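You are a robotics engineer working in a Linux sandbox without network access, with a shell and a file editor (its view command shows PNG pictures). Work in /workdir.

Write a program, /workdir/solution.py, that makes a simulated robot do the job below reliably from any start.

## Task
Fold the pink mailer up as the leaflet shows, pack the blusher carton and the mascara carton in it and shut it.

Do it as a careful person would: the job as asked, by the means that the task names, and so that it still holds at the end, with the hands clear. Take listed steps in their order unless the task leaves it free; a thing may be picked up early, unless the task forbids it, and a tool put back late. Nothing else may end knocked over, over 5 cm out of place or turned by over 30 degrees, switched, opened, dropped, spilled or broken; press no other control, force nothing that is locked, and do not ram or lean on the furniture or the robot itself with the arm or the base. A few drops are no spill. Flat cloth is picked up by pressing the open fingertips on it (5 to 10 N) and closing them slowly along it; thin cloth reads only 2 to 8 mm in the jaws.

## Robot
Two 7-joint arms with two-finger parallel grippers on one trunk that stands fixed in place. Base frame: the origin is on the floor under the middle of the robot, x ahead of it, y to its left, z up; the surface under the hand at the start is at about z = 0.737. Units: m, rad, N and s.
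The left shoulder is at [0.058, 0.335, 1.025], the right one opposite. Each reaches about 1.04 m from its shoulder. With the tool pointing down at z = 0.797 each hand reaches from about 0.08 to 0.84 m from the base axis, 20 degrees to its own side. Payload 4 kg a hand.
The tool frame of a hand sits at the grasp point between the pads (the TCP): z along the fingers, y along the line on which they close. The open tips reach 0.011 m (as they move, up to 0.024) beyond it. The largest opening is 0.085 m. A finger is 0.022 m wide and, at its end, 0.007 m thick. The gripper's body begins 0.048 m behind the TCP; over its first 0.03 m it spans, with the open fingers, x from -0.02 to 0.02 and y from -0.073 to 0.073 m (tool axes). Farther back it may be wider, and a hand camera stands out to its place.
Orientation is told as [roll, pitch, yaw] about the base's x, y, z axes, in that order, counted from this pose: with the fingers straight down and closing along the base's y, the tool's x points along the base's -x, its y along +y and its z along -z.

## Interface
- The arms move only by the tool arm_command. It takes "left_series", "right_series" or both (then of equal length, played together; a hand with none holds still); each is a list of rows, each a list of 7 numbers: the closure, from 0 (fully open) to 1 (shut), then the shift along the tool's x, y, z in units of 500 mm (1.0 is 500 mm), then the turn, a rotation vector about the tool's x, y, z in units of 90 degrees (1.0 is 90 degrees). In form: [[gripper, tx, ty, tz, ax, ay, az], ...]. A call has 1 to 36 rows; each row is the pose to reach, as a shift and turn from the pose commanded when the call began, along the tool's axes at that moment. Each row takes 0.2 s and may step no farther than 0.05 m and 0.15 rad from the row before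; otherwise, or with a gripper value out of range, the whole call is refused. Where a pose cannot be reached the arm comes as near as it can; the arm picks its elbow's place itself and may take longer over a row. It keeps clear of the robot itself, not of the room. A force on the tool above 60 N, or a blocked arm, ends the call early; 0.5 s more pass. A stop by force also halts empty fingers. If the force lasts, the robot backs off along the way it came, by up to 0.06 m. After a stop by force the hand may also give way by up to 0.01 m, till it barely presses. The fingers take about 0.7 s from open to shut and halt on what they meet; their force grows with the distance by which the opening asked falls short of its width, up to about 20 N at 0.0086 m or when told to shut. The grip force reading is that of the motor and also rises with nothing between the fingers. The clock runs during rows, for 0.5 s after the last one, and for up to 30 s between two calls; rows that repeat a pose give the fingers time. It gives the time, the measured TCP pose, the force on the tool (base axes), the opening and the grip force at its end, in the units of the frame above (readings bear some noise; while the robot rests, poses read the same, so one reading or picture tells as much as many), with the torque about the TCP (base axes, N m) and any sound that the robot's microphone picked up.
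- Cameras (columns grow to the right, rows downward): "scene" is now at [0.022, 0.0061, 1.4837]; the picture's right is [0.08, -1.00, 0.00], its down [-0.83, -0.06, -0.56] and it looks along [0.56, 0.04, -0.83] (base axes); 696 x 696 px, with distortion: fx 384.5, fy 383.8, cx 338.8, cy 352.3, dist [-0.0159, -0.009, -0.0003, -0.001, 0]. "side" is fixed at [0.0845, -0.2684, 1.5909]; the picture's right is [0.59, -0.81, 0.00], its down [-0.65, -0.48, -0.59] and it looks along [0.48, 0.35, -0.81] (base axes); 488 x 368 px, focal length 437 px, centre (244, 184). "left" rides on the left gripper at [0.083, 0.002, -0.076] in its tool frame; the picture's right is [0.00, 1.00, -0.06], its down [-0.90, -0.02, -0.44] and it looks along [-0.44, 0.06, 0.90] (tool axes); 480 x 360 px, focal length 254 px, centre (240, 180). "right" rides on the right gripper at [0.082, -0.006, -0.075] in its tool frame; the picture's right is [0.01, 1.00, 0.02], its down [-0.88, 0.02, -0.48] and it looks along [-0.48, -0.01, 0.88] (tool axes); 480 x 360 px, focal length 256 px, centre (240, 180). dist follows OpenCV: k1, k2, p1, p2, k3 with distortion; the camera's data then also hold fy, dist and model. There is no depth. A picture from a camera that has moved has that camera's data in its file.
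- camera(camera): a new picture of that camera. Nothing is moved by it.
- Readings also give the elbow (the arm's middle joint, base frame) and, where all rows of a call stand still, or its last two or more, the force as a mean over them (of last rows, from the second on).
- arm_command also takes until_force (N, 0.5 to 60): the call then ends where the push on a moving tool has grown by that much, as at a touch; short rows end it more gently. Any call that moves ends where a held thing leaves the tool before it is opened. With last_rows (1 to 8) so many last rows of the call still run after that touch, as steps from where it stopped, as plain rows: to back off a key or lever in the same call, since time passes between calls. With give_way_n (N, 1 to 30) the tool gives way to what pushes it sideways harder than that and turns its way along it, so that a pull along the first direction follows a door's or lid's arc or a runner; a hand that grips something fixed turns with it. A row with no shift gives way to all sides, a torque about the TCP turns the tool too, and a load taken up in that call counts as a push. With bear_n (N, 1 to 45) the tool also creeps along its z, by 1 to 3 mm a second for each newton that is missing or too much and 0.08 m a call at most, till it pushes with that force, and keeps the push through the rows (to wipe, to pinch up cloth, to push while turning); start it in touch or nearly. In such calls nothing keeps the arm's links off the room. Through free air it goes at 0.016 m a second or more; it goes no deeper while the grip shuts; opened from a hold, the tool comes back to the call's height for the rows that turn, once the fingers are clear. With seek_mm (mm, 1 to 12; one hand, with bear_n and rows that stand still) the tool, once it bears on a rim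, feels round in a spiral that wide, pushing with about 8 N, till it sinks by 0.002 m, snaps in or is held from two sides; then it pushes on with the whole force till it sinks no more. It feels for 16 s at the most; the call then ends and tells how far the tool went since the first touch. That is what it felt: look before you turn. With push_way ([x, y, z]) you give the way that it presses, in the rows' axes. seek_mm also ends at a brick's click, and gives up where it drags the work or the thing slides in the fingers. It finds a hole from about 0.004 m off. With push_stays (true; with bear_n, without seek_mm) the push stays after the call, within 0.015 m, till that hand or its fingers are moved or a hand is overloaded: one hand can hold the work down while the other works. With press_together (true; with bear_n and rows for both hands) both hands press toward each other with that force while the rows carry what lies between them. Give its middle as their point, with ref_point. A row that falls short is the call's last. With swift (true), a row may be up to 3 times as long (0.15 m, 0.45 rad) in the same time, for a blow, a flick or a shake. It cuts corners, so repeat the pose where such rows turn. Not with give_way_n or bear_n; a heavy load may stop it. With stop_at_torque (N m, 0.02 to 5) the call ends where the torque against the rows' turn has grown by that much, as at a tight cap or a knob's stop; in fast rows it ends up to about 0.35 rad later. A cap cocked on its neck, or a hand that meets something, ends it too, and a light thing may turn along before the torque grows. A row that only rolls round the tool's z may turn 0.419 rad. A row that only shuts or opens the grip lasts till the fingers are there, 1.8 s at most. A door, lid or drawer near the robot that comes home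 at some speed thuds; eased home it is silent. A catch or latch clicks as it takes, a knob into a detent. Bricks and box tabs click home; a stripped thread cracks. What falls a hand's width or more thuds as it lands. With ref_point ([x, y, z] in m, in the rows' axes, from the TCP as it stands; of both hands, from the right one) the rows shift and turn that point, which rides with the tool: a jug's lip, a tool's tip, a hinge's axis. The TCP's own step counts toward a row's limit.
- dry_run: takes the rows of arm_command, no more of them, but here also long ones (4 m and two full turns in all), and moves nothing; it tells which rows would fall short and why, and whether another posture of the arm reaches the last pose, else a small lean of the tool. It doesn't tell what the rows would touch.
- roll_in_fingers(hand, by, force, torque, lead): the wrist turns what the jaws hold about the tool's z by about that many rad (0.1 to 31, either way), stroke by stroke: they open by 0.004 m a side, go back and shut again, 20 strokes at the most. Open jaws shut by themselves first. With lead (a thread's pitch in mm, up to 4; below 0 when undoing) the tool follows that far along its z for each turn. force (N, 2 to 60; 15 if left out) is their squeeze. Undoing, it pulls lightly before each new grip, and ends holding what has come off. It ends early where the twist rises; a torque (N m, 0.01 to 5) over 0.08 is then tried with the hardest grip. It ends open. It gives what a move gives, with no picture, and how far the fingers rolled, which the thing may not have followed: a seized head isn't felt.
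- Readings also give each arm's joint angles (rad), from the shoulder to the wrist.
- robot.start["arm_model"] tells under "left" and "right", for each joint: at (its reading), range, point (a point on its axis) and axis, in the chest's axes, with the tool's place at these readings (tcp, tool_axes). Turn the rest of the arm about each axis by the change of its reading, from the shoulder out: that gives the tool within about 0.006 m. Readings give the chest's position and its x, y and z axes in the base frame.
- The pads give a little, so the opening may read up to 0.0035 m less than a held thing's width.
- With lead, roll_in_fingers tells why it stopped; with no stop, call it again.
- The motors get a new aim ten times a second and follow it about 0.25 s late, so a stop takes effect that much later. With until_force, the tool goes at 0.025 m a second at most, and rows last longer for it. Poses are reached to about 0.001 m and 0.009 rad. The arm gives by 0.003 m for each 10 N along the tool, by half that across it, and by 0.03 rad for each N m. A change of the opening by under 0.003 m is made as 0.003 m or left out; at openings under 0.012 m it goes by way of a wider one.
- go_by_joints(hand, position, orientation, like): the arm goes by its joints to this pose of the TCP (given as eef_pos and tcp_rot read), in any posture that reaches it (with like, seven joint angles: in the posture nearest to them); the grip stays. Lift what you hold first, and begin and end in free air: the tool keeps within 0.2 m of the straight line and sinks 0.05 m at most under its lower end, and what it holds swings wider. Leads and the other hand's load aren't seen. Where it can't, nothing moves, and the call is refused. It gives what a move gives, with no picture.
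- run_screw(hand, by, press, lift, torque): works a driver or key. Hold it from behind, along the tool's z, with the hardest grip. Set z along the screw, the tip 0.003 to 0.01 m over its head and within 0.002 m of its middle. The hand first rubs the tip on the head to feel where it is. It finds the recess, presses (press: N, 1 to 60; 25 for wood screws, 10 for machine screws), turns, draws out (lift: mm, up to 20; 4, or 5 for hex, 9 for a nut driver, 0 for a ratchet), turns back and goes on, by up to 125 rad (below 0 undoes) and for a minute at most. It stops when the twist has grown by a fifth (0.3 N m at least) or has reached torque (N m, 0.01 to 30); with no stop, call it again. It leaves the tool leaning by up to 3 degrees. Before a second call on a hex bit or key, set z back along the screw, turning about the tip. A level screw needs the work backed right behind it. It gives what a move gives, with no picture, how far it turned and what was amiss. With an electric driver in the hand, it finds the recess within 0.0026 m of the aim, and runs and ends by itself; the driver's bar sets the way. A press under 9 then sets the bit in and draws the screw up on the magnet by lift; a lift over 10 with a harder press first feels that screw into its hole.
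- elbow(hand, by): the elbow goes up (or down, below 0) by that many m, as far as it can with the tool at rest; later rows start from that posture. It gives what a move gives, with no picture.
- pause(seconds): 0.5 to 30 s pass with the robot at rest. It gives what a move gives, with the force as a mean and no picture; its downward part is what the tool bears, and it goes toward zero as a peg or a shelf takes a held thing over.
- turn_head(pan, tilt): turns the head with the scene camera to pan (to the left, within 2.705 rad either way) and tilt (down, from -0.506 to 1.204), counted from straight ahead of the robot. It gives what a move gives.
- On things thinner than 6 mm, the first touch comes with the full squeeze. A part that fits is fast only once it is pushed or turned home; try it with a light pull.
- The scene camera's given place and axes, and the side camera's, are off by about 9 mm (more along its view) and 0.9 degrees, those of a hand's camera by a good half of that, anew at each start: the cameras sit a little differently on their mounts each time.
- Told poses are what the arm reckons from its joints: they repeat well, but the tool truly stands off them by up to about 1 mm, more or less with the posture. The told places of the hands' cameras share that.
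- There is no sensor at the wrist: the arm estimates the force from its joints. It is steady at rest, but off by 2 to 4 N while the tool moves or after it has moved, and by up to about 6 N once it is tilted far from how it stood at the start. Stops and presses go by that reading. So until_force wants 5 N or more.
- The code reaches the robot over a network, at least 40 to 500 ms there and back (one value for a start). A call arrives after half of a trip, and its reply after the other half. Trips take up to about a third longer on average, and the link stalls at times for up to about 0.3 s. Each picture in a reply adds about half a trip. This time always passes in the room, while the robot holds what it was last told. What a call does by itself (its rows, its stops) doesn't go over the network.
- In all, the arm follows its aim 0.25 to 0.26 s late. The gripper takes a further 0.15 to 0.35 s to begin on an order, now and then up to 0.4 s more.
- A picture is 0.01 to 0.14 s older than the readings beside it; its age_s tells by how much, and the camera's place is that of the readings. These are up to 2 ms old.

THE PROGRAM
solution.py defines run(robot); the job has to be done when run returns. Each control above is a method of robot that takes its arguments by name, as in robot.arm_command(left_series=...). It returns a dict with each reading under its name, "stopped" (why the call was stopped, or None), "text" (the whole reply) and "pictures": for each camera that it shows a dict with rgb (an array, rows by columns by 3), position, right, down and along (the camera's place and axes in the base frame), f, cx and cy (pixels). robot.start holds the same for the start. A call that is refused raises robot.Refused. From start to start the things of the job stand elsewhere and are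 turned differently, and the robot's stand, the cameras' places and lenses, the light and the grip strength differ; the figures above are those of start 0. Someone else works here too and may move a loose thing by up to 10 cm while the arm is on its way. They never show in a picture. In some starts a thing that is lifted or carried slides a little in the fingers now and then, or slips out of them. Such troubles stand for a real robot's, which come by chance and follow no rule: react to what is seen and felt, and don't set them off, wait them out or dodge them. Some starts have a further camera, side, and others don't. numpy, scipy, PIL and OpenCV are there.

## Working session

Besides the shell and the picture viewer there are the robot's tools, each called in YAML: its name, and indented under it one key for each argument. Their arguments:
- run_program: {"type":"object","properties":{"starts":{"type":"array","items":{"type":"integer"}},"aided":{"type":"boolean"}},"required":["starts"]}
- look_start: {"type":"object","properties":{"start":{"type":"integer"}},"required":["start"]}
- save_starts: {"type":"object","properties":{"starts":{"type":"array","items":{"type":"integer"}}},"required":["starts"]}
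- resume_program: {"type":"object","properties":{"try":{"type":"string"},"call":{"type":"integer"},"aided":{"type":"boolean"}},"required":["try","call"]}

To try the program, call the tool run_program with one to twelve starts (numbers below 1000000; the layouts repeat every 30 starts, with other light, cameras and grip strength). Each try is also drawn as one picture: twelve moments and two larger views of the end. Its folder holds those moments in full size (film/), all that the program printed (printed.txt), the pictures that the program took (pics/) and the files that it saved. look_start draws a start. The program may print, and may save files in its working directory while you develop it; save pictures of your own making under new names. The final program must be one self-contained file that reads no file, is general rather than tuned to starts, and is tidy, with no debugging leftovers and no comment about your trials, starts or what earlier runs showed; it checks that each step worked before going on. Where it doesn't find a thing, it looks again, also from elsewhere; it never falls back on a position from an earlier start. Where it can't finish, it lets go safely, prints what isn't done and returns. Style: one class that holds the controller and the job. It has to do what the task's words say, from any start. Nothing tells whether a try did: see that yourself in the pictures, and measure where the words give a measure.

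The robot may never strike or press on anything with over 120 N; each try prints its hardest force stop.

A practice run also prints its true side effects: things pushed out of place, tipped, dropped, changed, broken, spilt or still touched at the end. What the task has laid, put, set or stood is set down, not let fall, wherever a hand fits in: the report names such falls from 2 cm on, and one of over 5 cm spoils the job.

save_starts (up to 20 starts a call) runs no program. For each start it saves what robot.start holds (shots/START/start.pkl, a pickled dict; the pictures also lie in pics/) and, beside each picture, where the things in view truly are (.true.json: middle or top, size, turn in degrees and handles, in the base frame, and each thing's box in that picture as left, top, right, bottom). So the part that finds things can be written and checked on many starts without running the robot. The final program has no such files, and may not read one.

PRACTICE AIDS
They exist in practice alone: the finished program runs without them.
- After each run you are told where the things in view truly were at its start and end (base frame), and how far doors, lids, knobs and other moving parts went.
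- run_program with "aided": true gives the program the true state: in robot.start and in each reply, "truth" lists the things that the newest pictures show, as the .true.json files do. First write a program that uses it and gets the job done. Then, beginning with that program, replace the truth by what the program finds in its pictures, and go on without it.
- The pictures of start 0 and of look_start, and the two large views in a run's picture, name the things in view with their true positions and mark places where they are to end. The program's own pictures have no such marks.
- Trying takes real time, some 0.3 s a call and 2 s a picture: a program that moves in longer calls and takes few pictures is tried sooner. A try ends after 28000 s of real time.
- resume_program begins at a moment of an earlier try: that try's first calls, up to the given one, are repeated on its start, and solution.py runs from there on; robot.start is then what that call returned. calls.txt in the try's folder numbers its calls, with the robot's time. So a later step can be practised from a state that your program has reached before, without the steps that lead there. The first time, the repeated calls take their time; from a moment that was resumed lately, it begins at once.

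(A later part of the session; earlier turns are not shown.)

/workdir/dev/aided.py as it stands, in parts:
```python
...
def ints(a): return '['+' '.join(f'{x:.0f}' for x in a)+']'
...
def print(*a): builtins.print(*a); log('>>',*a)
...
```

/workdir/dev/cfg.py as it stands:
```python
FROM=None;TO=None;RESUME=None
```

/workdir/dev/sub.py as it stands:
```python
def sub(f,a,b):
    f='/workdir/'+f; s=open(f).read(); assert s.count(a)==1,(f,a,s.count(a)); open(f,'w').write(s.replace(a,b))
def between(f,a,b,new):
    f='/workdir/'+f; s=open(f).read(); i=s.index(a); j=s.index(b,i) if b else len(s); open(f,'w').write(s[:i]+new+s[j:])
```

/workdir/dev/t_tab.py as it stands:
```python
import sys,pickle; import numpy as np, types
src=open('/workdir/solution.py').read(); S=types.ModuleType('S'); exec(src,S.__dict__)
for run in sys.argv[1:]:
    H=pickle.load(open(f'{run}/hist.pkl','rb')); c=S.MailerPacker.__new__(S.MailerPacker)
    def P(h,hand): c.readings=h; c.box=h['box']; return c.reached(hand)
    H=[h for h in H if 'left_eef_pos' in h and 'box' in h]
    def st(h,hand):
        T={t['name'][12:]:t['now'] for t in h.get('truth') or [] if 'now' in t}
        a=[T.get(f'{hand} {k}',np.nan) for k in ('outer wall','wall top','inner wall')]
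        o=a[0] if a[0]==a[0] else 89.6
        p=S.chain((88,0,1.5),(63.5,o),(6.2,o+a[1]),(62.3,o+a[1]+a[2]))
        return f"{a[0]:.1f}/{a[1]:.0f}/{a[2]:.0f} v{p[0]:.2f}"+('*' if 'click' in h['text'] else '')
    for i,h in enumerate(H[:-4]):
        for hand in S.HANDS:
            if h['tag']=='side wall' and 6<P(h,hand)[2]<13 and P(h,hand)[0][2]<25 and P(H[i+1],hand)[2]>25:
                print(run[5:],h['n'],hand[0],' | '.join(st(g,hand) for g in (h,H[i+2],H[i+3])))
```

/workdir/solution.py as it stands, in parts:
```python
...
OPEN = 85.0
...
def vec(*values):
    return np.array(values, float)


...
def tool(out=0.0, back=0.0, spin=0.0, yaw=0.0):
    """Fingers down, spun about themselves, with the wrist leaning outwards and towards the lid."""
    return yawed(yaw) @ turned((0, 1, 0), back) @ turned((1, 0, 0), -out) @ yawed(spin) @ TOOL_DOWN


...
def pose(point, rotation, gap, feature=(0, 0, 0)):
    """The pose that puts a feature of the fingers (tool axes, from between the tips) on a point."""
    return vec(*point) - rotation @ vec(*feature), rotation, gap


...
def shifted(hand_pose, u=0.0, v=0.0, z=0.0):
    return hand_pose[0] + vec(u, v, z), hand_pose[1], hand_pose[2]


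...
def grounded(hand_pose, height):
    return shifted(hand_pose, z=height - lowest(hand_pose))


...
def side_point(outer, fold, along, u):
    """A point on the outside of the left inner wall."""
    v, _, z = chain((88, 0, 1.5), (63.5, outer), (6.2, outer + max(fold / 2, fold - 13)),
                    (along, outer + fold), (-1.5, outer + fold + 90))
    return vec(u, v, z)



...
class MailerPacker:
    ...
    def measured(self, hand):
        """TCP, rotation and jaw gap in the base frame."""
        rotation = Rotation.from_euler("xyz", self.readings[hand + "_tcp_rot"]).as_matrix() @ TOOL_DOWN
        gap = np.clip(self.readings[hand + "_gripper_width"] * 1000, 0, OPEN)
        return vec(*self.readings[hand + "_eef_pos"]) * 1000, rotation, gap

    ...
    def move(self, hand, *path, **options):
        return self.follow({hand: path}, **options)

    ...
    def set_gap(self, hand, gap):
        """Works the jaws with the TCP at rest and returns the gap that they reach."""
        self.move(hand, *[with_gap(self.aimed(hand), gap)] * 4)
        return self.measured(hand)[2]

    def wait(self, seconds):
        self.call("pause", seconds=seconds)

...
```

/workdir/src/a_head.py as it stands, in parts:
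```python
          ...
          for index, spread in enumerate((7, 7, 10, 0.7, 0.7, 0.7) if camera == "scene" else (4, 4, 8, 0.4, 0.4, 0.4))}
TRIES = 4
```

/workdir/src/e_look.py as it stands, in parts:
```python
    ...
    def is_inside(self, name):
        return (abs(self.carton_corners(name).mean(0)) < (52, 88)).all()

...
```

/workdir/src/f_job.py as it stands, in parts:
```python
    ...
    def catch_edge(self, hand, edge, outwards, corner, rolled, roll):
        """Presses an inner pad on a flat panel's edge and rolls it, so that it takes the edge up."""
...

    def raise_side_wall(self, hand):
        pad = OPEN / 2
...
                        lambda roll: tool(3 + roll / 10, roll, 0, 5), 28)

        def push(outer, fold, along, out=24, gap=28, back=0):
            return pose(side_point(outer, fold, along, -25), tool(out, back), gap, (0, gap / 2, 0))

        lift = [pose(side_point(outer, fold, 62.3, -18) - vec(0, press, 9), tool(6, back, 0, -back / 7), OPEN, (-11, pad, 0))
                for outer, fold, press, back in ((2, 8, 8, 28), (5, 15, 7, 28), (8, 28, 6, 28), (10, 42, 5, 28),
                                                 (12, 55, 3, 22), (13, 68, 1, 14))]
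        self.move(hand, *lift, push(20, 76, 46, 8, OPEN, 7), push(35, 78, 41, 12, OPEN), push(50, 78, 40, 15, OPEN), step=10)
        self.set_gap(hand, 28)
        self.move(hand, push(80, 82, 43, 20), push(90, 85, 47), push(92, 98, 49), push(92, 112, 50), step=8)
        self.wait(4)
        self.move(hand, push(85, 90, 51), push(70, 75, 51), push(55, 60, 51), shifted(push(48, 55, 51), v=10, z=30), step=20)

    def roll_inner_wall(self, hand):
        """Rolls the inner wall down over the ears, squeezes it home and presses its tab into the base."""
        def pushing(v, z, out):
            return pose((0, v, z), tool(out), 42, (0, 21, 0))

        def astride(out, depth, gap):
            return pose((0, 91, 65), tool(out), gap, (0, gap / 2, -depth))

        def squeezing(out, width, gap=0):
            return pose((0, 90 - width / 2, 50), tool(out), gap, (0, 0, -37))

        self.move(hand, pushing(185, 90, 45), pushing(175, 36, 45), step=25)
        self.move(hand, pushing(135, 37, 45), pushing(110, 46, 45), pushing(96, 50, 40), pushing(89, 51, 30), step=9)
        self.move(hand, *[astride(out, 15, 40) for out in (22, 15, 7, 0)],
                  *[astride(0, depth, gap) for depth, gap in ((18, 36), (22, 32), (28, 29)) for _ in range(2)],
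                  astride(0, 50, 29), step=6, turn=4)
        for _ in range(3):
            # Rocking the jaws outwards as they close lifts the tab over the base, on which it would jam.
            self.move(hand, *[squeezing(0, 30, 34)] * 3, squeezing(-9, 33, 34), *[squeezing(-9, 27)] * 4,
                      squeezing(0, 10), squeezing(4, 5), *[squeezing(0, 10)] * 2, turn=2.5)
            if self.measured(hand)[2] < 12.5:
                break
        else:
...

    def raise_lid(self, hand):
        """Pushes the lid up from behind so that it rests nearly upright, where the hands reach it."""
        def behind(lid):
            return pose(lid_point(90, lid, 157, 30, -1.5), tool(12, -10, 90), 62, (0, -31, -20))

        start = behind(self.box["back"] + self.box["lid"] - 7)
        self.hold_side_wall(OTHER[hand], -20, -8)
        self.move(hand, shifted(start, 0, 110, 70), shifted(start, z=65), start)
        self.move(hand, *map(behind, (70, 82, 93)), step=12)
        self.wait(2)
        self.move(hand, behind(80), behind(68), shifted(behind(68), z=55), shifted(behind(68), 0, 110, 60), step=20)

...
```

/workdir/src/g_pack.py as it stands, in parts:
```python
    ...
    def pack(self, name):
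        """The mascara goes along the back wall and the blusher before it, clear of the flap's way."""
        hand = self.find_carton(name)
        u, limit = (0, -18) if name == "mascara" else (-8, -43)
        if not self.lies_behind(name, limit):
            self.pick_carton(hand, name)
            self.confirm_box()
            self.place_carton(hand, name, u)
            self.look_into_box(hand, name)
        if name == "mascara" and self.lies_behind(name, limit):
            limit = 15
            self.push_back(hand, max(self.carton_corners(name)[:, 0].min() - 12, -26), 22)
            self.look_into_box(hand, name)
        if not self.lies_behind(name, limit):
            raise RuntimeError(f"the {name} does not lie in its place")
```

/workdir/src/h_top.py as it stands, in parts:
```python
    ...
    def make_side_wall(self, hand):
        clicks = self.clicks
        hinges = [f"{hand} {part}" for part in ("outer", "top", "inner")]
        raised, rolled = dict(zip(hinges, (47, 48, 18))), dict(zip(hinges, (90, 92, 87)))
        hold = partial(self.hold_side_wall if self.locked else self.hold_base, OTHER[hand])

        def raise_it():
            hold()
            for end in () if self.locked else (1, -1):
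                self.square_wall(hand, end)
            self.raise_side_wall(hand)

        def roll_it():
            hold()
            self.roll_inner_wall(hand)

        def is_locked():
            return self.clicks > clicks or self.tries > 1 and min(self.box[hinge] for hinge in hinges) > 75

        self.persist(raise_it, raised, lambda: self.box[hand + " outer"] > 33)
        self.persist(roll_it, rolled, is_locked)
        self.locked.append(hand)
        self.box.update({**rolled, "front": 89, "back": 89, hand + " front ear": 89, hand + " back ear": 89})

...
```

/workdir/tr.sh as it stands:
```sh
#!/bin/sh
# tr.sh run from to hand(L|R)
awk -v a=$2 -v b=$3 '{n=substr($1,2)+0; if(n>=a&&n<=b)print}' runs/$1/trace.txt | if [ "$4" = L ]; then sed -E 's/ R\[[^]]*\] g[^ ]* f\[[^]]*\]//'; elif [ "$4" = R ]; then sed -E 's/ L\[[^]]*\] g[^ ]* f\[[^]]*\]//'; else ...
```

```bash
cd /workdir
python - <<'E'
import sys; sys.path.insert(0,'dev')
from sub import *
f='src/f_job.py'
between(f,'    def raise_side_wall','    def raise_lid','''    def raise_side_wall(self, hand):
        """Shovels the side wall up till it meets the ears, and bends the inner wall over."""
        pad = OPEN / 2

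        def push(outer, fold, along, out=24, gap=28, back=0):
            return pose(side_point(outer, fold, along, -25), tool(out, back), gap, (0, gap / 2, 0))

        under = push(18, 42, 32, 32, OPEN)
        if self.box[hand + " outer"] + self.box[hand + " top"] > 30:
            way = [shifted(under, v=60, z=70), shifted(under, v=60, z=-15), shifted(under, z=-15)]
        else:
            self.move(hand, pose((-22, 186, 90), tool(3, 0, 0, 5), OPEN))
            self.catch_edge(hand, (-37, 220, 0), vec(0, 1, 0), (11, pad, 0),
                            lambda roll: tool(3 + roll / 10, roll, 0, 5), 28)
            way = [pose(side_point(outer, fold, 62.3, -18) - vec(0, press, 0), tool(out, back, 0, -back / 7), OPEN,
                        (-11, pad, -depth))
                   for outer, fold, press, out, back, depth in ((2, 8, 7, 6, 28, 10), (5, 15, 6, 8, 28, 10),
                                                                (8, 28, 5, 16, 22, 12), (11, 38, 3, 28, 10, 18))]
        self.move(hand, *way, under, push(35, 40, 30, 30, OPEN), push(50, 40, 32, 26, OPEN), push(62, 40, 34, 24, OPEN),
                  step=10)
        self.set_gap(hand, 28)
        self.move(hand, push(90, 45, 38), push(92, 65, 42), push(92, 80, 44), push(92, 92, 44), step=8)
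        self.wait(4)
        self.move(hand, push(80, 80, 46), push(65, 68, 48), push(50, 55, 51), shifted(push(42, 45, 51), v=10, z=30), step=20)

    def roll_inner_wall(self, hand):
        """Rolls the inner wall down over the ears, squeezes it home and presses its tab into the base."""
        def pushing(v, z, out):
            return pose((0, v, z), tool(out), 42, (0, 21, 0))

        def astride(out, depth, gap):
            return pose((0, 91, 65), tool(out), gap, (0, gap / 2, -depth))

        def squeezing(out, width, gap=0):
            return pose((0, 90 - width / 2, 50), tool(out), gap, (0, 0, -37))

        self.move(hand, pushing(200, 130, 45), pushing(195, 90, 45), pushing(180, 36, 45), step=25)
        self.move(hand, pushing(135, 37, 45), pushing(110, 46, 45), pushing(96, 50, 40), pushing(89, 51, 30), step=9)
        self.move(hand, *[astride(out, 15, 40) for out in (22, 15, 7, 0)],
                  *[astride(0, depth, gap) for depth, gap in ((18, 36), (22, 32), (28, 29)) for _ in range(2)],
                  astride(0, 50, 29), step=6, turn=4)
        self.wait(6)
        self.move(hand, *[squeezing(0, 27)] * 3, *[squeezing(0, 10)] * 3, step=6)
        for _ in range(3):
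            if self.measured(hand)[2] > 12.5:
                # Rocking the jaws outwards as they close lifts the tab over the base, on which it has jammed.
                self.move(hand, *[squeezing(0, 30, 34)] * 3, squeezing(-9, 33, 34), *[squeezing(-9, 27)] * 4,
                          squeezing(0, 10), squeezing(4, 5), *[squeezing(0, 10)] * 2, turn=2.5)
        if self.measured(hand)[2] > 12.5:
            raise RuntimeError("the inner wall jams")
        # Borne down on the base, the tab drops into its slot as the wall springs back from the squeeze.
        self.move(hand, shifted(squeezing(-3, 13), z=-6), step=3)
        self.set_gap(hand, 30)
        top = pose((0, 83, 66.5), tool(), 0)
        self.move(hand, pose((0, 85, 85), tool(), 30), *[shifted(top, z=18)] * 2, shifted(top, z=10))
        clicks = self.clicks
        for force in (24, 34):
            if self.clicks == clicks:
                self.press([hand], top, force)
        self.move(hand, shifted(top, z=30))

''')
sub('src/h_top.py','(47, 48, 18)','(48, 44, 6)')
E
grep -n -A14 "def roll_inner_wall" runs/036_start8/solution.py | tail -8; grep -n -A26 "def roll_inner_wall" runs/036_start8/solution.py | tail -12; ./tr.sh 036_start13 175 180 R
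sh mk.sh dev/aided.py dev/cfg.py; python dev/smoke.py 2 | tail -2
python - <<'E'
import types,numpy as np
S=types.ModuleType('S'); exec(open('/workdir/solution.py').read(),S.__dict__); globals().update({k:v for k,v in S.__dict__.items() if k!='print'})
pad=42.5
def c(p): return ints(p[0]+p[1]@vec(-11,pad,0)),ints(p[0]+p[1]@vec(11,pad,0)),ints(p[0]+p[1]@vec(-11,pad,-10)),'n',np.round(p[1][:,1],2).tolist()
print('catch end',c(grounded(pose(vec(-37,212,0),tool(5.8,28,0,5),OPEN,(11,pad,0)),0)))
for outer, fold, press, back in ((2, 8, 8, 28), (5, 15, 7, 28), (8, 28, 6, 28), (10, 42, 5, 28)):
    print('old',c(pose(side_point(outer, fold, 62.3, -18) - vec(0, press, 9), tool(6, back, 0, -back / 7), OPEN, (-11, pad, 0))),ints(side_point(outer, fold, 62.3, -18)))
for outer, fold, press, out, back, depth in ((2, 8, 7, 6, 28, 10), (5, 15, 6, 8, 28, 10),(8, 28, 5, 16, 22, 12), (11, 38, 3, 28, 10, 18)):
    print('new',c(pose(side_point(outer, fold, 62.3, -18) - vec(0, press, 0), tool(out, back, 0, -back / 7), OPEN,(-11, pad, -depth))),ints(side_point(outer, fold, 62.3, -18)))
print(c(pose(side_point(18,42,32,-25),tool(32),OPEN,(0,pad,0))))
E
```

```text
914-        self.move(hand, leading(150, 130), leading(145, 88), step=25)
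915-        self.move(hand, leading(110, 92), leading(75, 85), leading(50, 72), leading(50, 72),
916-                  *[leading(50, 72, gap) for gap in np.repeat((56, 52, 48, 44, 40), 2)], step=10)
917-        self.move(hand, *[astride(out, 15, 40) for out in (22, 15, 7, 0)],
918-                  *[astride(0, depth, gap) for depth, gap in ((18, 36), (22, 32), (28, 28)) for _ in range(2)],
919-                  astride(0, 48, 28), step=6, turn=4)
920-        self.move(hand, *[astride(0, 50, 0, 89.5)] * 3)
921-        self.set_gap(hand, 30)
922-        top = pose((0, 83, 66.5), tool(), 0)
923-        self.move(hand, pose((0, 85, 85), tool(), 30), *[shifted(top, z=18)] * 2, shifted(top, z=10))
924-        self.move(hand, shifted(top, z=-9), step=4)
925-        self.move(hand, shifted(top, z=30))
926-
927-    def raise_lid(self, hand):
928-        """Pushes the lid up from behind so that it rests nearly upright, where the hands reach it."""
929-        def behind(lid):
930-            return pose(lid_point(90, lid, 157, 30, -1.5), tool(12, -10, 90), 62, (0, -31, -20))
931-
932-        start = behind(self.box["back"] + self.box["lid"] - 7)
933-        self.hold_side_wall(OTHER[hand], -20, -8)
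#175 R[-1 69 61] g40.0/2 f[1 1 -0] rFE=90 rO=90 rT=72 |off [1 1 0] tilt1
#176 R[-0 77 17] g28.1/1 f[0 -2 3] rT=98 rI=62 |off [-0 1 0]
#177 R[-0 81 17] g20.4/22 f[-3 -6 4] rT=83 rI=84 |off [-0 -1 0]
#178 R[-1 85 15] g30.0/0 f[-0 0 3] rT=77 rI=93 |off [-0 -1 -1]
#179 R[-1 83 77] g0.0/18 f[-0 -0 2] rFE=86 rBE=86 rO=51 rT=58 rI=51 |off [-0 -1 -1]
#180 R[-0 83 66] g0.0/12 f[-3 2 21] rI=60 |off [-0 -1 -1]
1302 solution.py
The mailer is folded, packed and shut.
robot time 608
catch end ('[-18 214 1]', '[-37 212 11]', '[-13 215 9]', 'n', [-0.13, 0.99, -0.09])
old ('[-18 211 5]', '[-37 213 15]', '[-13 212 13]', 'n', [0.02, 1.0, -0.09]) [-18 219 14]
old ('[-18 209 19]', '[-37 211 30]', '[-13 210 28]', 'n', [0.02, 1.0, -0.09]) [-18 216 28]
old ('[-18 202 39]', '[-37 203 49]', '[-13 203 48]', 'n', [0.02, 1.0, -0.09]) [-18 208 48]
old ('[-18 190 56]', '[-37 191 66]', '[-13 191 64]', 'n', [0.02, 1.0, -0.09]) [-18 195 65]
new ('[-23 212 5]', '[-42 213 15]', '[-18 212 14]', 'n', [0.02, 1.0, -0.09]) [-18 219 14]
new ('[-23 209 20]', '[-42 211 30]', '[-18 210 28]', 'n', [0.0, 0.99, -0.12]) [-18 216 28]
new ('[-22 200 37]', '[-43 201 46]', '[-19 202 46]', 'n', [-0.05, 0.97, -0.26]) [-18 208 48]
new ('[-21 186 48]', '[-43 187 51]', '[-19 191 56]', 'n', [-0.06, 0.88, -0.46]) [-18 197 63]
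('[-14 170 53]', '[-36 170 53]', '[-14 175 61]', 'n', [0.0, 0.85, -0.53])
```

```bash
cd /workdir && python - <<'E'
import sys; sys.path.insert(0,'dev')
from sub import *
sub('src/f_job.py','shifted(squeezing(-3, 13), z=-6)','shifted(squeezing(0, 10), z=-5)')
E
sh mk.sh dev/aided.py dev/cfg.py; python dev/smoke.py 2 | tail -2
```

```text
1302 solution.py
The mailer is folded, packed and shut.
robot time 608
```

run_program:
  starts: [2,4,6,13]
  aided: true

```text
start 2: the program ran to its end; ended at 737 s after 356 calls; force stops 0; side effects: none; picture: runs/040_start2/film.png
truly, at the start (base frame, m): pink mailer middle [0.543, 0.098, 0.737], turned -121.0 degrees; blusher carton middle [0.704, -0.27, 0.744], turned -108.0 degrees; pink mailer inside top [0.546, 0.096, 0.738], turned -121.0 degrees; mascara carton middle [0.751, 0.316, 0.744], turned 76.0 degrees; pink mailer left front ear middle [0.528, 0.232, 0.737], turned to -0.0 degrees (shut 90.0, open 0.0); pink mailer front wall middle [0.472, 0.14, 0.737], turned to 0.0 degrees (shut 90.0, open 0.0); soap dispenser middle [0.559, -0.408, 0.818], turned 14.0 degrees; pink mailer left outer wall middle [0.604, 0.201, 0.737], turned to -0.0 degrees (shut 90.0, open 0.0); pink mailer left wall top middle [0.622, 0.231, 0.737], turned to -0.0 degrees (shut 90.0, open 0.0); pink mailer left inner wall middle [0.639, 0.26, 0.737], turned to -0.0 degrees (shut 90.0, open 0.0); pink mailer right front ear middle [0.418, 0.047, 0.737], turned to -0.0 degrees (shut 90.0, open 0.0); pink mailer left back ear middle [0.668, 0.149, 0.737], turned to 0.0 degrees (shut 90.0, open 0.0); pink mailer back wall middle [0.614, 0.055, 0.737], turned to -0.0 degrees (shut 90.0, open 0.0); pink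 mailer right outer wall middle [0.481, -0.005, 0.737], turned to -0.0 degrees (shut 90.0, open 0.0)
truly, at the end (base frame, m): pink mailer middle [0.553, 0.042, 0.737], turned -86.0 degrees; blusher carton middle [0.542, 0.041, 0.747], turned -86.0 degrees; pink mailer inside top [0.557, 0.042, 0.738], turned -86.0 degrees; mascara carton middle [0.584, 0.041, 0.747], turned 94.0 degrees; pink mailer left wall top middle [0.547, 0.127, 0.8], turned to 92.3 degrees (shut 90.0, open 0.0); pink mailer right wall top middle [0.558, -0.043, 0.799], turned to 94.1 degrees (shut 90.0, open 0.0); pink mailer left outer wall middle [0.547, 0.13, 0.768], turned to 89.6 degrees (shut 90.0, open 0.0); pink mailer left lid wing middle [0.549, 0.118, 0.774], turned to 92.4 degrees (shut 90.0, open 0.0); pink mailer right outer wall middle [0.558, -0.047, 0.768], turned to 89.6 degrees (shut 90.0, open 0.0); pink mailer left inner wall middle [0.548, 0.123, 0.769], turned to 87.0 degrees (shut 90.0, open 0.0); pink mailer left front ear middle [0.518, 0.125, 0.767], turned to 89.4 degrees (shut 90.0, open 0.0); pink mailer left back ear middle [0.576, 0.128, 0.766], turned to 89.5 degrees (shut 90.0, open 0.0); pink mailer right lid wing middle [0.559, -0.034, 0.774], turned to 92.2 degrees (shut 90.0, open 0.0); pink mailer right inner wall middle [0.558, -0.04, 0.769], turned to 85.2 degrees (shut 90.0, open 0.0); pink mailer right front ear middle [0.529, -0.045, 0.767], turned to 89.4 degrees (shut 90.0, open 0.0); pink mailer right back ear middle [0.586, -0.042, 0.766], turned to 89.5 degrees (shut 90.0, open 0.0)
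truly, parts that move: pink mailer left front ear turns from 90 (shut) to 0 (open) degrees: -0 at the start, -33.3 to 148 on the way, 89.4 at the end; pink mailer front wall turns from 90 (shut) to 0 (open) degrees: 0 at the start, 0 to 148.2 on the way, 89.2 at the end; pink mailer left outer wall turns from 90 (shut) to 0 (open) degrees: -0 at the start, -0 to 90.4 on the way, 89.6 at the end; pink mailer left wall top turns from 90 (shut) to 0 (open) degrees: -0 at the start, -0 to 98.5 on the way, 92.3 at the end; pink mailer left inner wall turns from 90 (shut) to 0 (open) degrees: -0 at the start, -0 to 108.8 on the way, 87 at the end; pink mailer right front ear turns from 90 (shut) to 0 (open) degrees: -0 at the start, -33.3 to 146.9 on the way, 89.4 at the end; pink mailer left back ear turns from 90 (shut) to 0 (open) degrees: 0 at the start, -50.8 to 152.4 on the way, 89.5 at the end; pink mailer back wall turns from 90 (shut) to 0 (open) degrees: -0 at the start, -0 to 152.6 on the way, 89.8 at the end
The mailer is folded, packed and shut.

start 4: the program ran to its end; ended at 635 s after 331 calls; force stops 0; side effects: none; picture: runs/040_start4/film.png
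truly, at the start (base frame, m): pink mailer middle [0.515, 0.035, 0.747], turned -90.0 degrees; blusher carton middle [0.611, -0.309, 0.754], turned -93.0 degrees; pink mailer inside top [0.519, 0.035, 0.748], turned -90.0 degrees; mascara carton middle [0.698, 0.335, 0.754], turned -109.0 degrees; pink mailer right front ear middle [0.434, -0.073, 0.747], turned to -0.0 degrees (shut 90.0, open 0.0); pink mailer right wall top middle [0.516, -0.12, 0.747], turned to -0.0 degrees (shut 90.0, open 0.0); pink mailer right outer wall middle [0.516, -0.085, 0.747], turned to -0.0 degrees (shut 90.0, open 0.0); pink mailer right inner wall middle [0.516, -0.154, 0.747], turned to -0.0 degrees (shut 90.0, open 0.0); pink mailer left inner wall middle [0.515, 0.223, 0.747], turned to -0.0 degrees (shut 90.0, open 0.0); pink mailer left wall top middle [0.515, 0.189, 0.747], turned to -0.0 degrees (shut 90.0, open 0.0); pink mailer left outer wall middle [0.515, 0.155, 0.747], turned to -0.0 degrees (shut 90.0, open 0.0); pink mailer left front ear middle [0.433, 0.142, 0.747], turned to -0.0 degrees (shut 90.0, open 0.0); pink mailer front wall middle [0.433, 0.034, 0.747], turned to 0.0 degrees (shut 90.0, open 0.0); pink mailer right back ear middle [0.597, -0.073, 0.747], turned to 0.0 degrees (shut 90.0, open 0.0); pink mailer left back ear middle [0.597, 0.142, 0.747], turned to 0.0 degrees (shut 90.0, open 0.0); pink mailer back wall middle [0.598, 0.035, 0.747], turned to -0.0 degrees (shut 90.0, open 0.0)
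truly, at the end (base frame, m): pink mailer middle [0.548, 0.033, 0.747], turned -88.0 degrees; blusher carton middle [0.541, 0.033, 0.757], turned -88.0 degrees; pink mailer inside top [0.552, 0.033, 0.748], turned -88.0 degrees; mascara carton middle [0.582, 0.034, 0.757], turned -88.0 degrees; pink mailer right wall top middle [0.552, -0.052, 0.81], turned to 94.3 degrees (shut 90.0, open 0.0); pink mailer left wall top middle [0.544, 0.118, 0.81], turned to 93.4 degrees (shut 90.0, open 0.0); pink mailer right outer wall middle [0.552, -0.055, 0.779], turned to 89.6 degrees (shut 90.0, open 0.0); pink mailer right lid wing middle [0.553, -0.043, 0.784], turned to 91.2 degrees (shut 90.0, open 0.0); pink mailer left outer wall middle [0.544, 0.122, 0.779], turned to 89.6 degrees (shut 90.0, open 0.0); pink mailer right inner wall middle [0.551, -0.048, 0.779], turned to 85.0 degrees (shut 90.0, open 0.0); pink mailer right front ear middle [0.522, -0.053, 0.777], turned to 89.4 degrees (shut 90.0, open 0.0); pink mailer left lid wing middle [0.546, 0.109, 0.784], turned to 92.3 degrees (shut 90.0, open 0.0); pink mailer right back ear middle [0.58, -0.051, 0.776], turned to 89.5 degrees (shut 90.0, open 0.0); pink mailer left inner wall middle [0.544, 0.115, 0.779], turned to 86.0 degrees (shut 90.0, open 0.0); pink mailer left back ear middle [0.572, 0.119, 0.776], turned to 89.5 degrees (shut 90.0, open 0.0); pink mailer left front ear middle [0.515, 0.117, 0.777], turned to 89.4 degrees (shut 90.0, open 0.0)
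truly, parts that move: pink mailer right front ear turns from 90 (shut) to 0 (open) degrees: -0 at the start, -27.9 to 150.7 on the way, 89.4 at the end; pink mailer right wall top turns from 90 (shut) to 0 (open) degrees: -0 at the start, -0 to 99.3 on the way, 94.3 at the end; pink mailer right outer wall turns from 90 (shut) to 0 (open) degrees: -0 at the start, -0 to 90.4 on the way, 89.6 at the end; pink mailer right inner wall turns from 90 (shut) to 0 (open) degrees: -0 at the start, -0 to 108.4 on the way, 85 at the end; pink mailer left inner wall turns from 90 (shut) to 0 (open) degrees: -0 at the start, -0 to 108.2 on the way, 86 at the end; pink mailer left wall top turns from 90 (shut) to 0 (open) degrees: -0 at the start, -0 to 98.3 on the way, 93.4 at the end; pink mailer left outer wall turns from 90 (shut) to 0 (open) degrees: -0 at the start, -0 to 90.4 on the way, 89.6 at the end; pink mailer left front ear turns from 90 (shut) to 0 (open) degrees: -0 at the start, -27.9 to 149.9 on the way, 89.4 at the end
The mailer is folded, packed and shut.

start 6: the program ran to its end; ended at 746 s after 329 calls; force stops 0; side effects: none; picture: runs/040_start6/film.png
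truly, at the start (base frame, m): pink mailer middle [0.369, -0.038, 0.743], turned -101.0 degrees; blusher carton middle [0.529, -0.274, 0.75], turned -74.0 degrees; pink mailer inside top [0.373, -0.039, 0.744], turned -101.0 degrees; mascara carton middle [0.499, 0.38, 0.75], turned -35.0 degrees; pink mailer right lid wing middle [0.512, -0.167, 0.743], turned to 0.0 degrees (shut 90.0, open 0.0); pink mailer right back ear middle [0.429, -0.159, 0.743], turned to 0.0 degrees (shut 90.0, open 0.0); pink mailer left inner wall middle [0.404, 0.147, 0.743], turned to -0.0 degrees (shut 90.0, open 0.0); pink mailer lid middle [0.531, -0.069, 0.743], turned to -0.0 degrees (shut 90.0, open 0.0); pink mailer left wall top middle [0.398, 0.114, 0.743], turned to -0.0 degrees (shut 90.0, open 0.0); pink mailer right wall top middle [0.34, -0.19, 0.743], turned to -0.0 degrees (shut 90.0, open 0.0); pink mailer right outer wall middle [0.347, -0.156, 0.743], turned to -0.0 degrees (shut 90.0, open 0.0); pink mailer right inner wall middle [0.334, -0.224, 0.743], turned to -0.0 degrees (shut 90.0, open 0.0); pink mailer back wall middle [0.451, -0.054, 0.743], turned to -0.0 degrees (shut 90.0, open 0.0); pink mailer tuck flap middle [0.607, -0.083, 0.743], turned to -0.0 degrees (shut 90.0, open 0.0); pink mailer left back ear middle [0.469, 0.052, 0.743], turned to 0.0 degrees (shut 90.0, open 0.0); pink mailer left outer wall middle [0.391, 0.08, 0.743], turned to -0.0 degrees (shut 90.0, open 0.0)
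truly, at the end (base frame, m): pink mailer middle [0.418, -0.038, 0.743], turned -91.0 degrees; blusher carton middle [0.404, -0.039, 0.753], turned 89.0 degrees; pink mailer inside top [0.422, -0.038, 0.744], turned -91.0 degrees; mascara carton middle [0.446, -0.037, 0.753], turned -91.0 degrees; pink mailer right wall top middle [0.417, -0.123, 0.806], turned to 93.4 degrees (shut 90.0, open 0.0); pink mailer left wall top middle [0.419, 0.047, 0.806], turned to 94.0 degrees (shut 90.0, open 0.0); pink mailer right outer wall middle [0.417, -0.127, 0.775], turned to 89.6 degrees (shut 90.0, open 0.0); pink mailer right lid wing middle [0.419, -0.114, 0.781], turned to 92.3 degrees (shut 90.0, open 0.0); pink mailer right inner wall middle [0.417, -0.12, 0.775], turned to 85.9 degrees (shut 90.0, open 0.0); pink mailer right front ear middle [0.388, -0.123, 0.773], turned to 89.4 degrees (shut 90.0, open 0.0); pink mailer right back ear middle [0.445, -0.124, 0.772], turned to 89.5 degrees (shut 90.0, open 0.0); pink mailer left outer wall middle [0.419, 0.05, 0.775], turned to 89.6 degrees (shut 90.0, open 0.0); pink mailer left lid wing middle [0.42, 0.037, 0.781], turned to 93.3 degrees (shut 90.0, open 0.0); pink mailer left inner wall middle [0.419, 0.043, 0.775], turned to 85.3 degrees (shut 90.0, open 0.0); pink mailer left back ear middle [0.447, 0.047, 0.772], turned to 89.5 degrees (shut 90.0, open 0.0); pink mailer left front ear middle [0.39, 0.047, 0.773], turned to 89.4 degrees (shut 90.0, open 0.0)
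truly, parts that move: pink mailer right lid wing turns from 90 (shut) to 0 (open) degrees: 0 at the start, -1.3 to 158.4 on the way, 92.3 at the end; pink mailer right back ear turns from 90 (shut) to 0 (open) degrees: 0 at the start, -53.7 to 147.1 on the way, 89.5 at the end; pink mailer left inner wall turns from 90 (shut) to 0 (open) degrees: -0 at the start, -0 to 110.7 on the way, 85.3 at the end; pink mailer lid turns from 90 (shut) to 0 (open) degrees: -0 at the start, -63.6 to 91.5 on the way, 91.5 at the end; pink mailer left wall top turns from 90 (shut) to 0 (open) degrees: -0 at the start, -0 to 98.5 on the way, 94 at the end; pink mailer right wall top turns from 90 (shut) to 0 (open) degrees: -0 at the start, -0 to 98.9 on the way, 93.4 at the end; pink mailer right outer wall turns from 90 (shut) to 0 (open) degrees: -0 at the start, -0 to 90.4 on the way, 89.6 at the end; pink mailer right inner wall turns from 90 (shut) to 0 (open) degrees: -0 at the start, -0 to 109.7 on the way, 85.9 at the end
The mailer is folded, packed and shut.

start 13: the program ran to its end; ended at 662 s after 325 calls; force stops 0; side effects: none; picture: runs/040_start13/film.png
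truly, at the start (base frame, m): pink mailer middle [0.393, -0.061, 0.741], turned -108.0 degrees; blusher carton middle [0.636, -0.257, 0.748], turned -94.0 degrees; pink mailer inside top [0.397, -0.062, 0.742], turned -108.0 degrees; mascara carton middle [0.591, 0.303, 0.748], turned 84.0 degrees; pink mailer right lid wing middle [0.518, -0.206, 0.741], turned to 0.0 degrees (shut 90.0, open 0.0); pink mailer left inner wall middle [0.451, 0.119, 0.741], turned to -0.0 degrees (shut 90.0, open 0.0); pink mailer left wall top middle [0.441, 0.087, 0.741], turned to -0.0 degrees (shut 90.0, open 0.0); pink mailer right back ear middle [0.437, -0.188, 0.741], turned to 0.0 degrees (shut 90.0, open 0.0); pink mailer left outer wall middle [0.43, 0.054, 0.741], turned to -0.0 degrees (shut 90.0, open 0.0); pink mailer left back ear middle [0.504, 0.017, 0.741], turned to 0.0 degrees (shut 90.0, open 0.0); pink mailer tuck flap middle [0.623, -0.135, 0.741], turned to -0.0 degrees (shut 90.0, open 0.0); pink mailer lid middle [0.549, -0.111, 0.741], turned to -0.0 degrees (shut 90.0, open 0.0); pink mailer right inner wall middle [0.335, -0.24, 0.741], turned to -0.0 degrees (shut 90.0, open 0.0); pink mailer left lid wing middle [0.58, -0.016, 0.741], turned to 0.0 degrees (shut 90.0, open 0.0); pink mailer right wall top middle [0.345, -0.208, 0.741], turned to -0.0 degrees (shut 90.0, open 0.0); pink mailer left front ear middle [0.348, 0.067, 0.741], turned to -0.0 degrees (shut 90.0, open 0.0)
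truly, at the end (base frame, m): pink mailer middle [0.427, -0.038, 0.741], turned -90.0 degrees; blusher carton middle [0.419, -0.039, 0.751], turned -90.0 degrees; pink mailer inside top [0.431, -0.038, 0.742], turned -90.0 degrees; mascara carton middle [0.461, -0.041, 0.751], turned 90.0 degrees; pink mailer right wall top middle [0.426, -0.123, 0.804], turned to 93.3 degrees (shut 90.0, open 0.0); pink mailer left wall top middle [0.427, 0.047, 0.804], turned to 94.1 degrees (shut 90.0, open 0.0); pink mailer right outer wall middle [0.426, -0.127, 0.773], turned to 89.6 degrees (shut 90.0, open 0.0); pink mailer right lid wing middle [0.428, -0.115, 0.779], turned to 90.1 degrees (shut 90.0, open 0.0); pink mailer right inner wall middle [0.426, -0.12, 0.773], turned to 86.1 degrees (shut 90.0, open 0.0); pink mailer right front ear middle [0.397, -0.123, 0.771], turned to 89.4 degrees (shut 90.0, open 0.0); pink mailer left outer wall middle [0.427, 0.05, 0.773], turned to 89.6 degrees (shut 90.0, open 0.0); pink mailer right back ear middle [0.455, -0.123, 0.771], turned to 89.5 degrees (shut 90.0, open 0.0); pink mailer left lid wing middle [0.428, 0.037, 0.779], turned to 95.0 degrees (shut 90.0, open 0.0); pink mailer left inner wall middle [0.427, 0.043, 0.773], turned to 85.3 degrees (shut 90.0, open 0.0); pink mailer left back ear middle [0.455, 0.047, 0.771], turned to 89.5 degrees (shut 90.0, open 0.0); pink mailer left front ear middle [0.397, 0.047, 0.771], turned to 89.4 degrees (shut 90.0, open 0.0)
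truly, parts that move: pink mailer right lid wing turns from 90 (shut) to 0 (open) degrees: 0 at the start, -0.6 to 157.3 on the way, 90.1 at the end; pink mailer left inner wall turns from 90 (shut) to 0 (open) degrees: -0 at the start, -0 to 108.2 on the way, 85.3 at the end; pink mailer left wall top turns from 90 (shut) to 0 (open) degrees: -0 at the start, -0 to 98.9 on the way, 94.1 at the end; pink mailer right back ear turns from 90 (shut) to 0 (open) degrees: 0 at the start, -45.6 to 147.9 on the way, 89.5 at the end; pink mailer left outer wall turns from 90 (shut) to 0 (open) degrees: -0 at the start, -0 to 90.5 on the way, 89.6 at the end; pink mailer left back ear turns from 90 (shut) to 0 (open) degrees: 0 at the start, -45.6 to 150.7 on the way, 89.5 at the end; pink mailer tuck flap turns from 90 (shut) to 0 (open) degrees: -0 at the start, -0 to 113.8 on the way, 88.1 at the end; pink mailer lid turns from 90 (shut) to 0 (open) degrees: -0 at the start, -62 to 91.5 on the way, 91.5 at the end
The mailer is folded, packed and shut.
```

```bash
cd /workdir; cp -r src /tmp/src_040; python dev/t_tab.py runs/040* | cut -c5-; for s in 2 4 6 13; do echo "== $s"; grep -E "side wall.*O=[2-6]|blusher" runs/040_start$s/log.txt | grep -v -E "scene|^#[0-9]+ t[0-9]+ blusher" | cut -c1-140; done; ./tr.sh 040_start13 143 148 L
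```

```text
start13 147 l 90.0/72/108 v82.32 | 89.6/78/101 v81.08 | 90.4/94/85 v81.16*
start13 187 r 89.9/72/109 v82.34 | 89.7/78/101 v81.08 | 90.4/94/85 v81.05*
start2 176 l 89.9/72/108 v82.22 | 89.6/80/100 v81.16 | 90.4/93/86 v81.15*
start2 215 r 90.0/71/109 v82.36 | 89.6/79/100 v81.06 | 90.4/92/87 v81.04*
start4 152 l 89.9/72/108 v82.21 | 89.6/79/100 v81.16 | 90.4/94/85 v81.05*
start4 192 r 90.0/72/108 v82.21 | 89.6/79/100 v81.05 | 90.4/94/85 v81.16*
start6 149 l 90.0/69/111 v82.31 | 89.6/80/100 v81.05 | 90.4/92/88 v81.14*
start6 188 r 90.0/72/108 v82.22 | 89.6/79/100 v81.06 | 90.4/94/85 v81.05*
== 2
#165 t350 side wall F=88 B=87 lO=50 lT=47 lI=4 |off [0 -0 -0] moved [0 0 0] q0.89 cf 0.92/1
#204 t434 side wall rO=50 rT=47 rI=4 |off [-0 -1 0] moved [2 1 0] q0.91 cf 0.89/2
  blusher right [135 -320] y69 err [3 -0 0 1 -4] 
  blusher right [-8 -0] y90 err [2 0 -0 1 0] 
 mascara[31 -3 12]y90t0 blusher[-11 -0 12]y-90t0 clicks 2
== 4
#141 t281 side wall F=87 B=86 lO=50 lT=43 lI=9 |off [0 -0 0] moved [-0 0 0] q0.91 lT~48 cf 0.93/1
#180 t358 side wall B=89 rO=49 rT=46 rI=6 |off [-1 -1 1] moved [1 1 -0] q0.91 cf 0.94/1
  blusher right [47 -346] y85 err [-1 1 -0 -1 -2] 
  blusher right [-5 -0] y90 err [2 0 0 0 -0] 
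 mascara[34 -0 12]y-90t0 blusher[-7 0 12]y-90t0 clicks 2
== 6
#139 t319 side wall F=88 B=87 lO=50 lT=46 lI=5 |off [-0 -1 0] moved [-0 -0 0] q0.87 cf 0.88/1
#177 t407 side wall rO=50 rT=48 rI=4 |off [-1 -2 -0] moved [0 1 -1] q0.90 cf 0.90/1
  blusher right [116 -241] y108 err [-3 -2 -0 1 -5] 
  blusher right [-12 -0] y90 err [3 1 -1 1 -3] 
 mascara[28 1 12]y-90t0 blusher[-14 -1 12]y90t0 clicks 2
== 13
#136 t285 side wall F=89 B=86 lO=50 lT=46 lI=6 |off [-0 0 1] moved [-0 -0 0] q0.94 cf 0.91/1
#175 t368 side wall rO=50 rT=46 rI=6 |off [-1 0 -0] moved [1 2 -0] q0.95 cf 0.94/2
  blusher right [210 -220] y87 err [-0 0 0 -0 -1] 
  blusher right [-5 -0] y90 err [3 -0 1 1 -0] 
 mascara[34 -3 12]y90t0 blusher[-8 -1 12]y-90t0 clicks 2
#143 L[2 77 15] g28.8/1 f[1 -0 2] lT=99 lI=60 |off [-0 0 1]
#144 L[2 77 15] g28.8/1 f[1 -0 1]  |off [-0 0 1]
#145 L[2 82 15] g17.6/20 f[1 -6 4] lT=76 lI=95 |off [-0 0 1]
#146 L[2 85 14] g9.2/22 f[0 0 4] lT=72 lI=108 |off [-0 0 -0]
#147 L[2 85 14] g9.2/22 f[-1 3 15]  |off [-0 0 -0]
#148 L[2 85 9] g30.0/0 f[2 1 2] lT=78 lI=102 |off [-0 0 -0]
```

View /workdir/runs/040_start2/film.png

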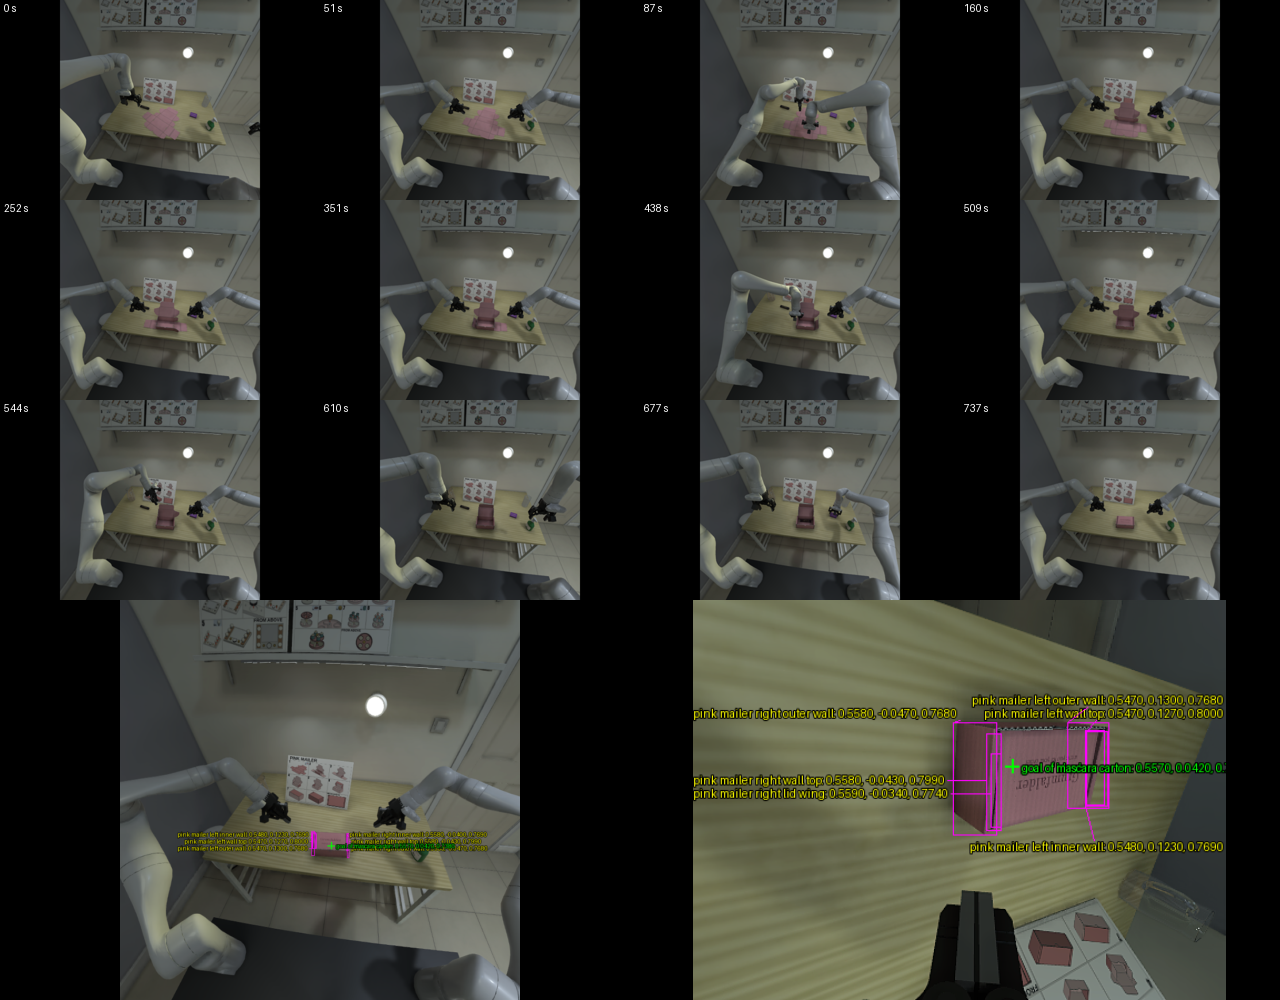

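```bash
cd /workdir && python - <<'E'
import sys; sys.path.insert(0,'dev')
from sub import *
sub('src/a_head.py','TRIES = 4','TRIES = 6')
sub('src/g_pack.py',', -26), 22)',', -26), 26)')
sub('src/g_pack.py','''        u, limit = (0, -18)''','''        if self.tries >= TRIES - 2 and self.is_inside(name):
            return
        u, limit = (0, -18)''')
sub('src/h_top.py','self.tries > 1 and min','self.tries > 2 and min')
E
sh mk.sh dev/aided.py dev/cfg.py; python dev/smoke.py 2 | tail -2
```

```text
1304 solution.py
The mailer is folded, packed and shut.
robot time 608
```

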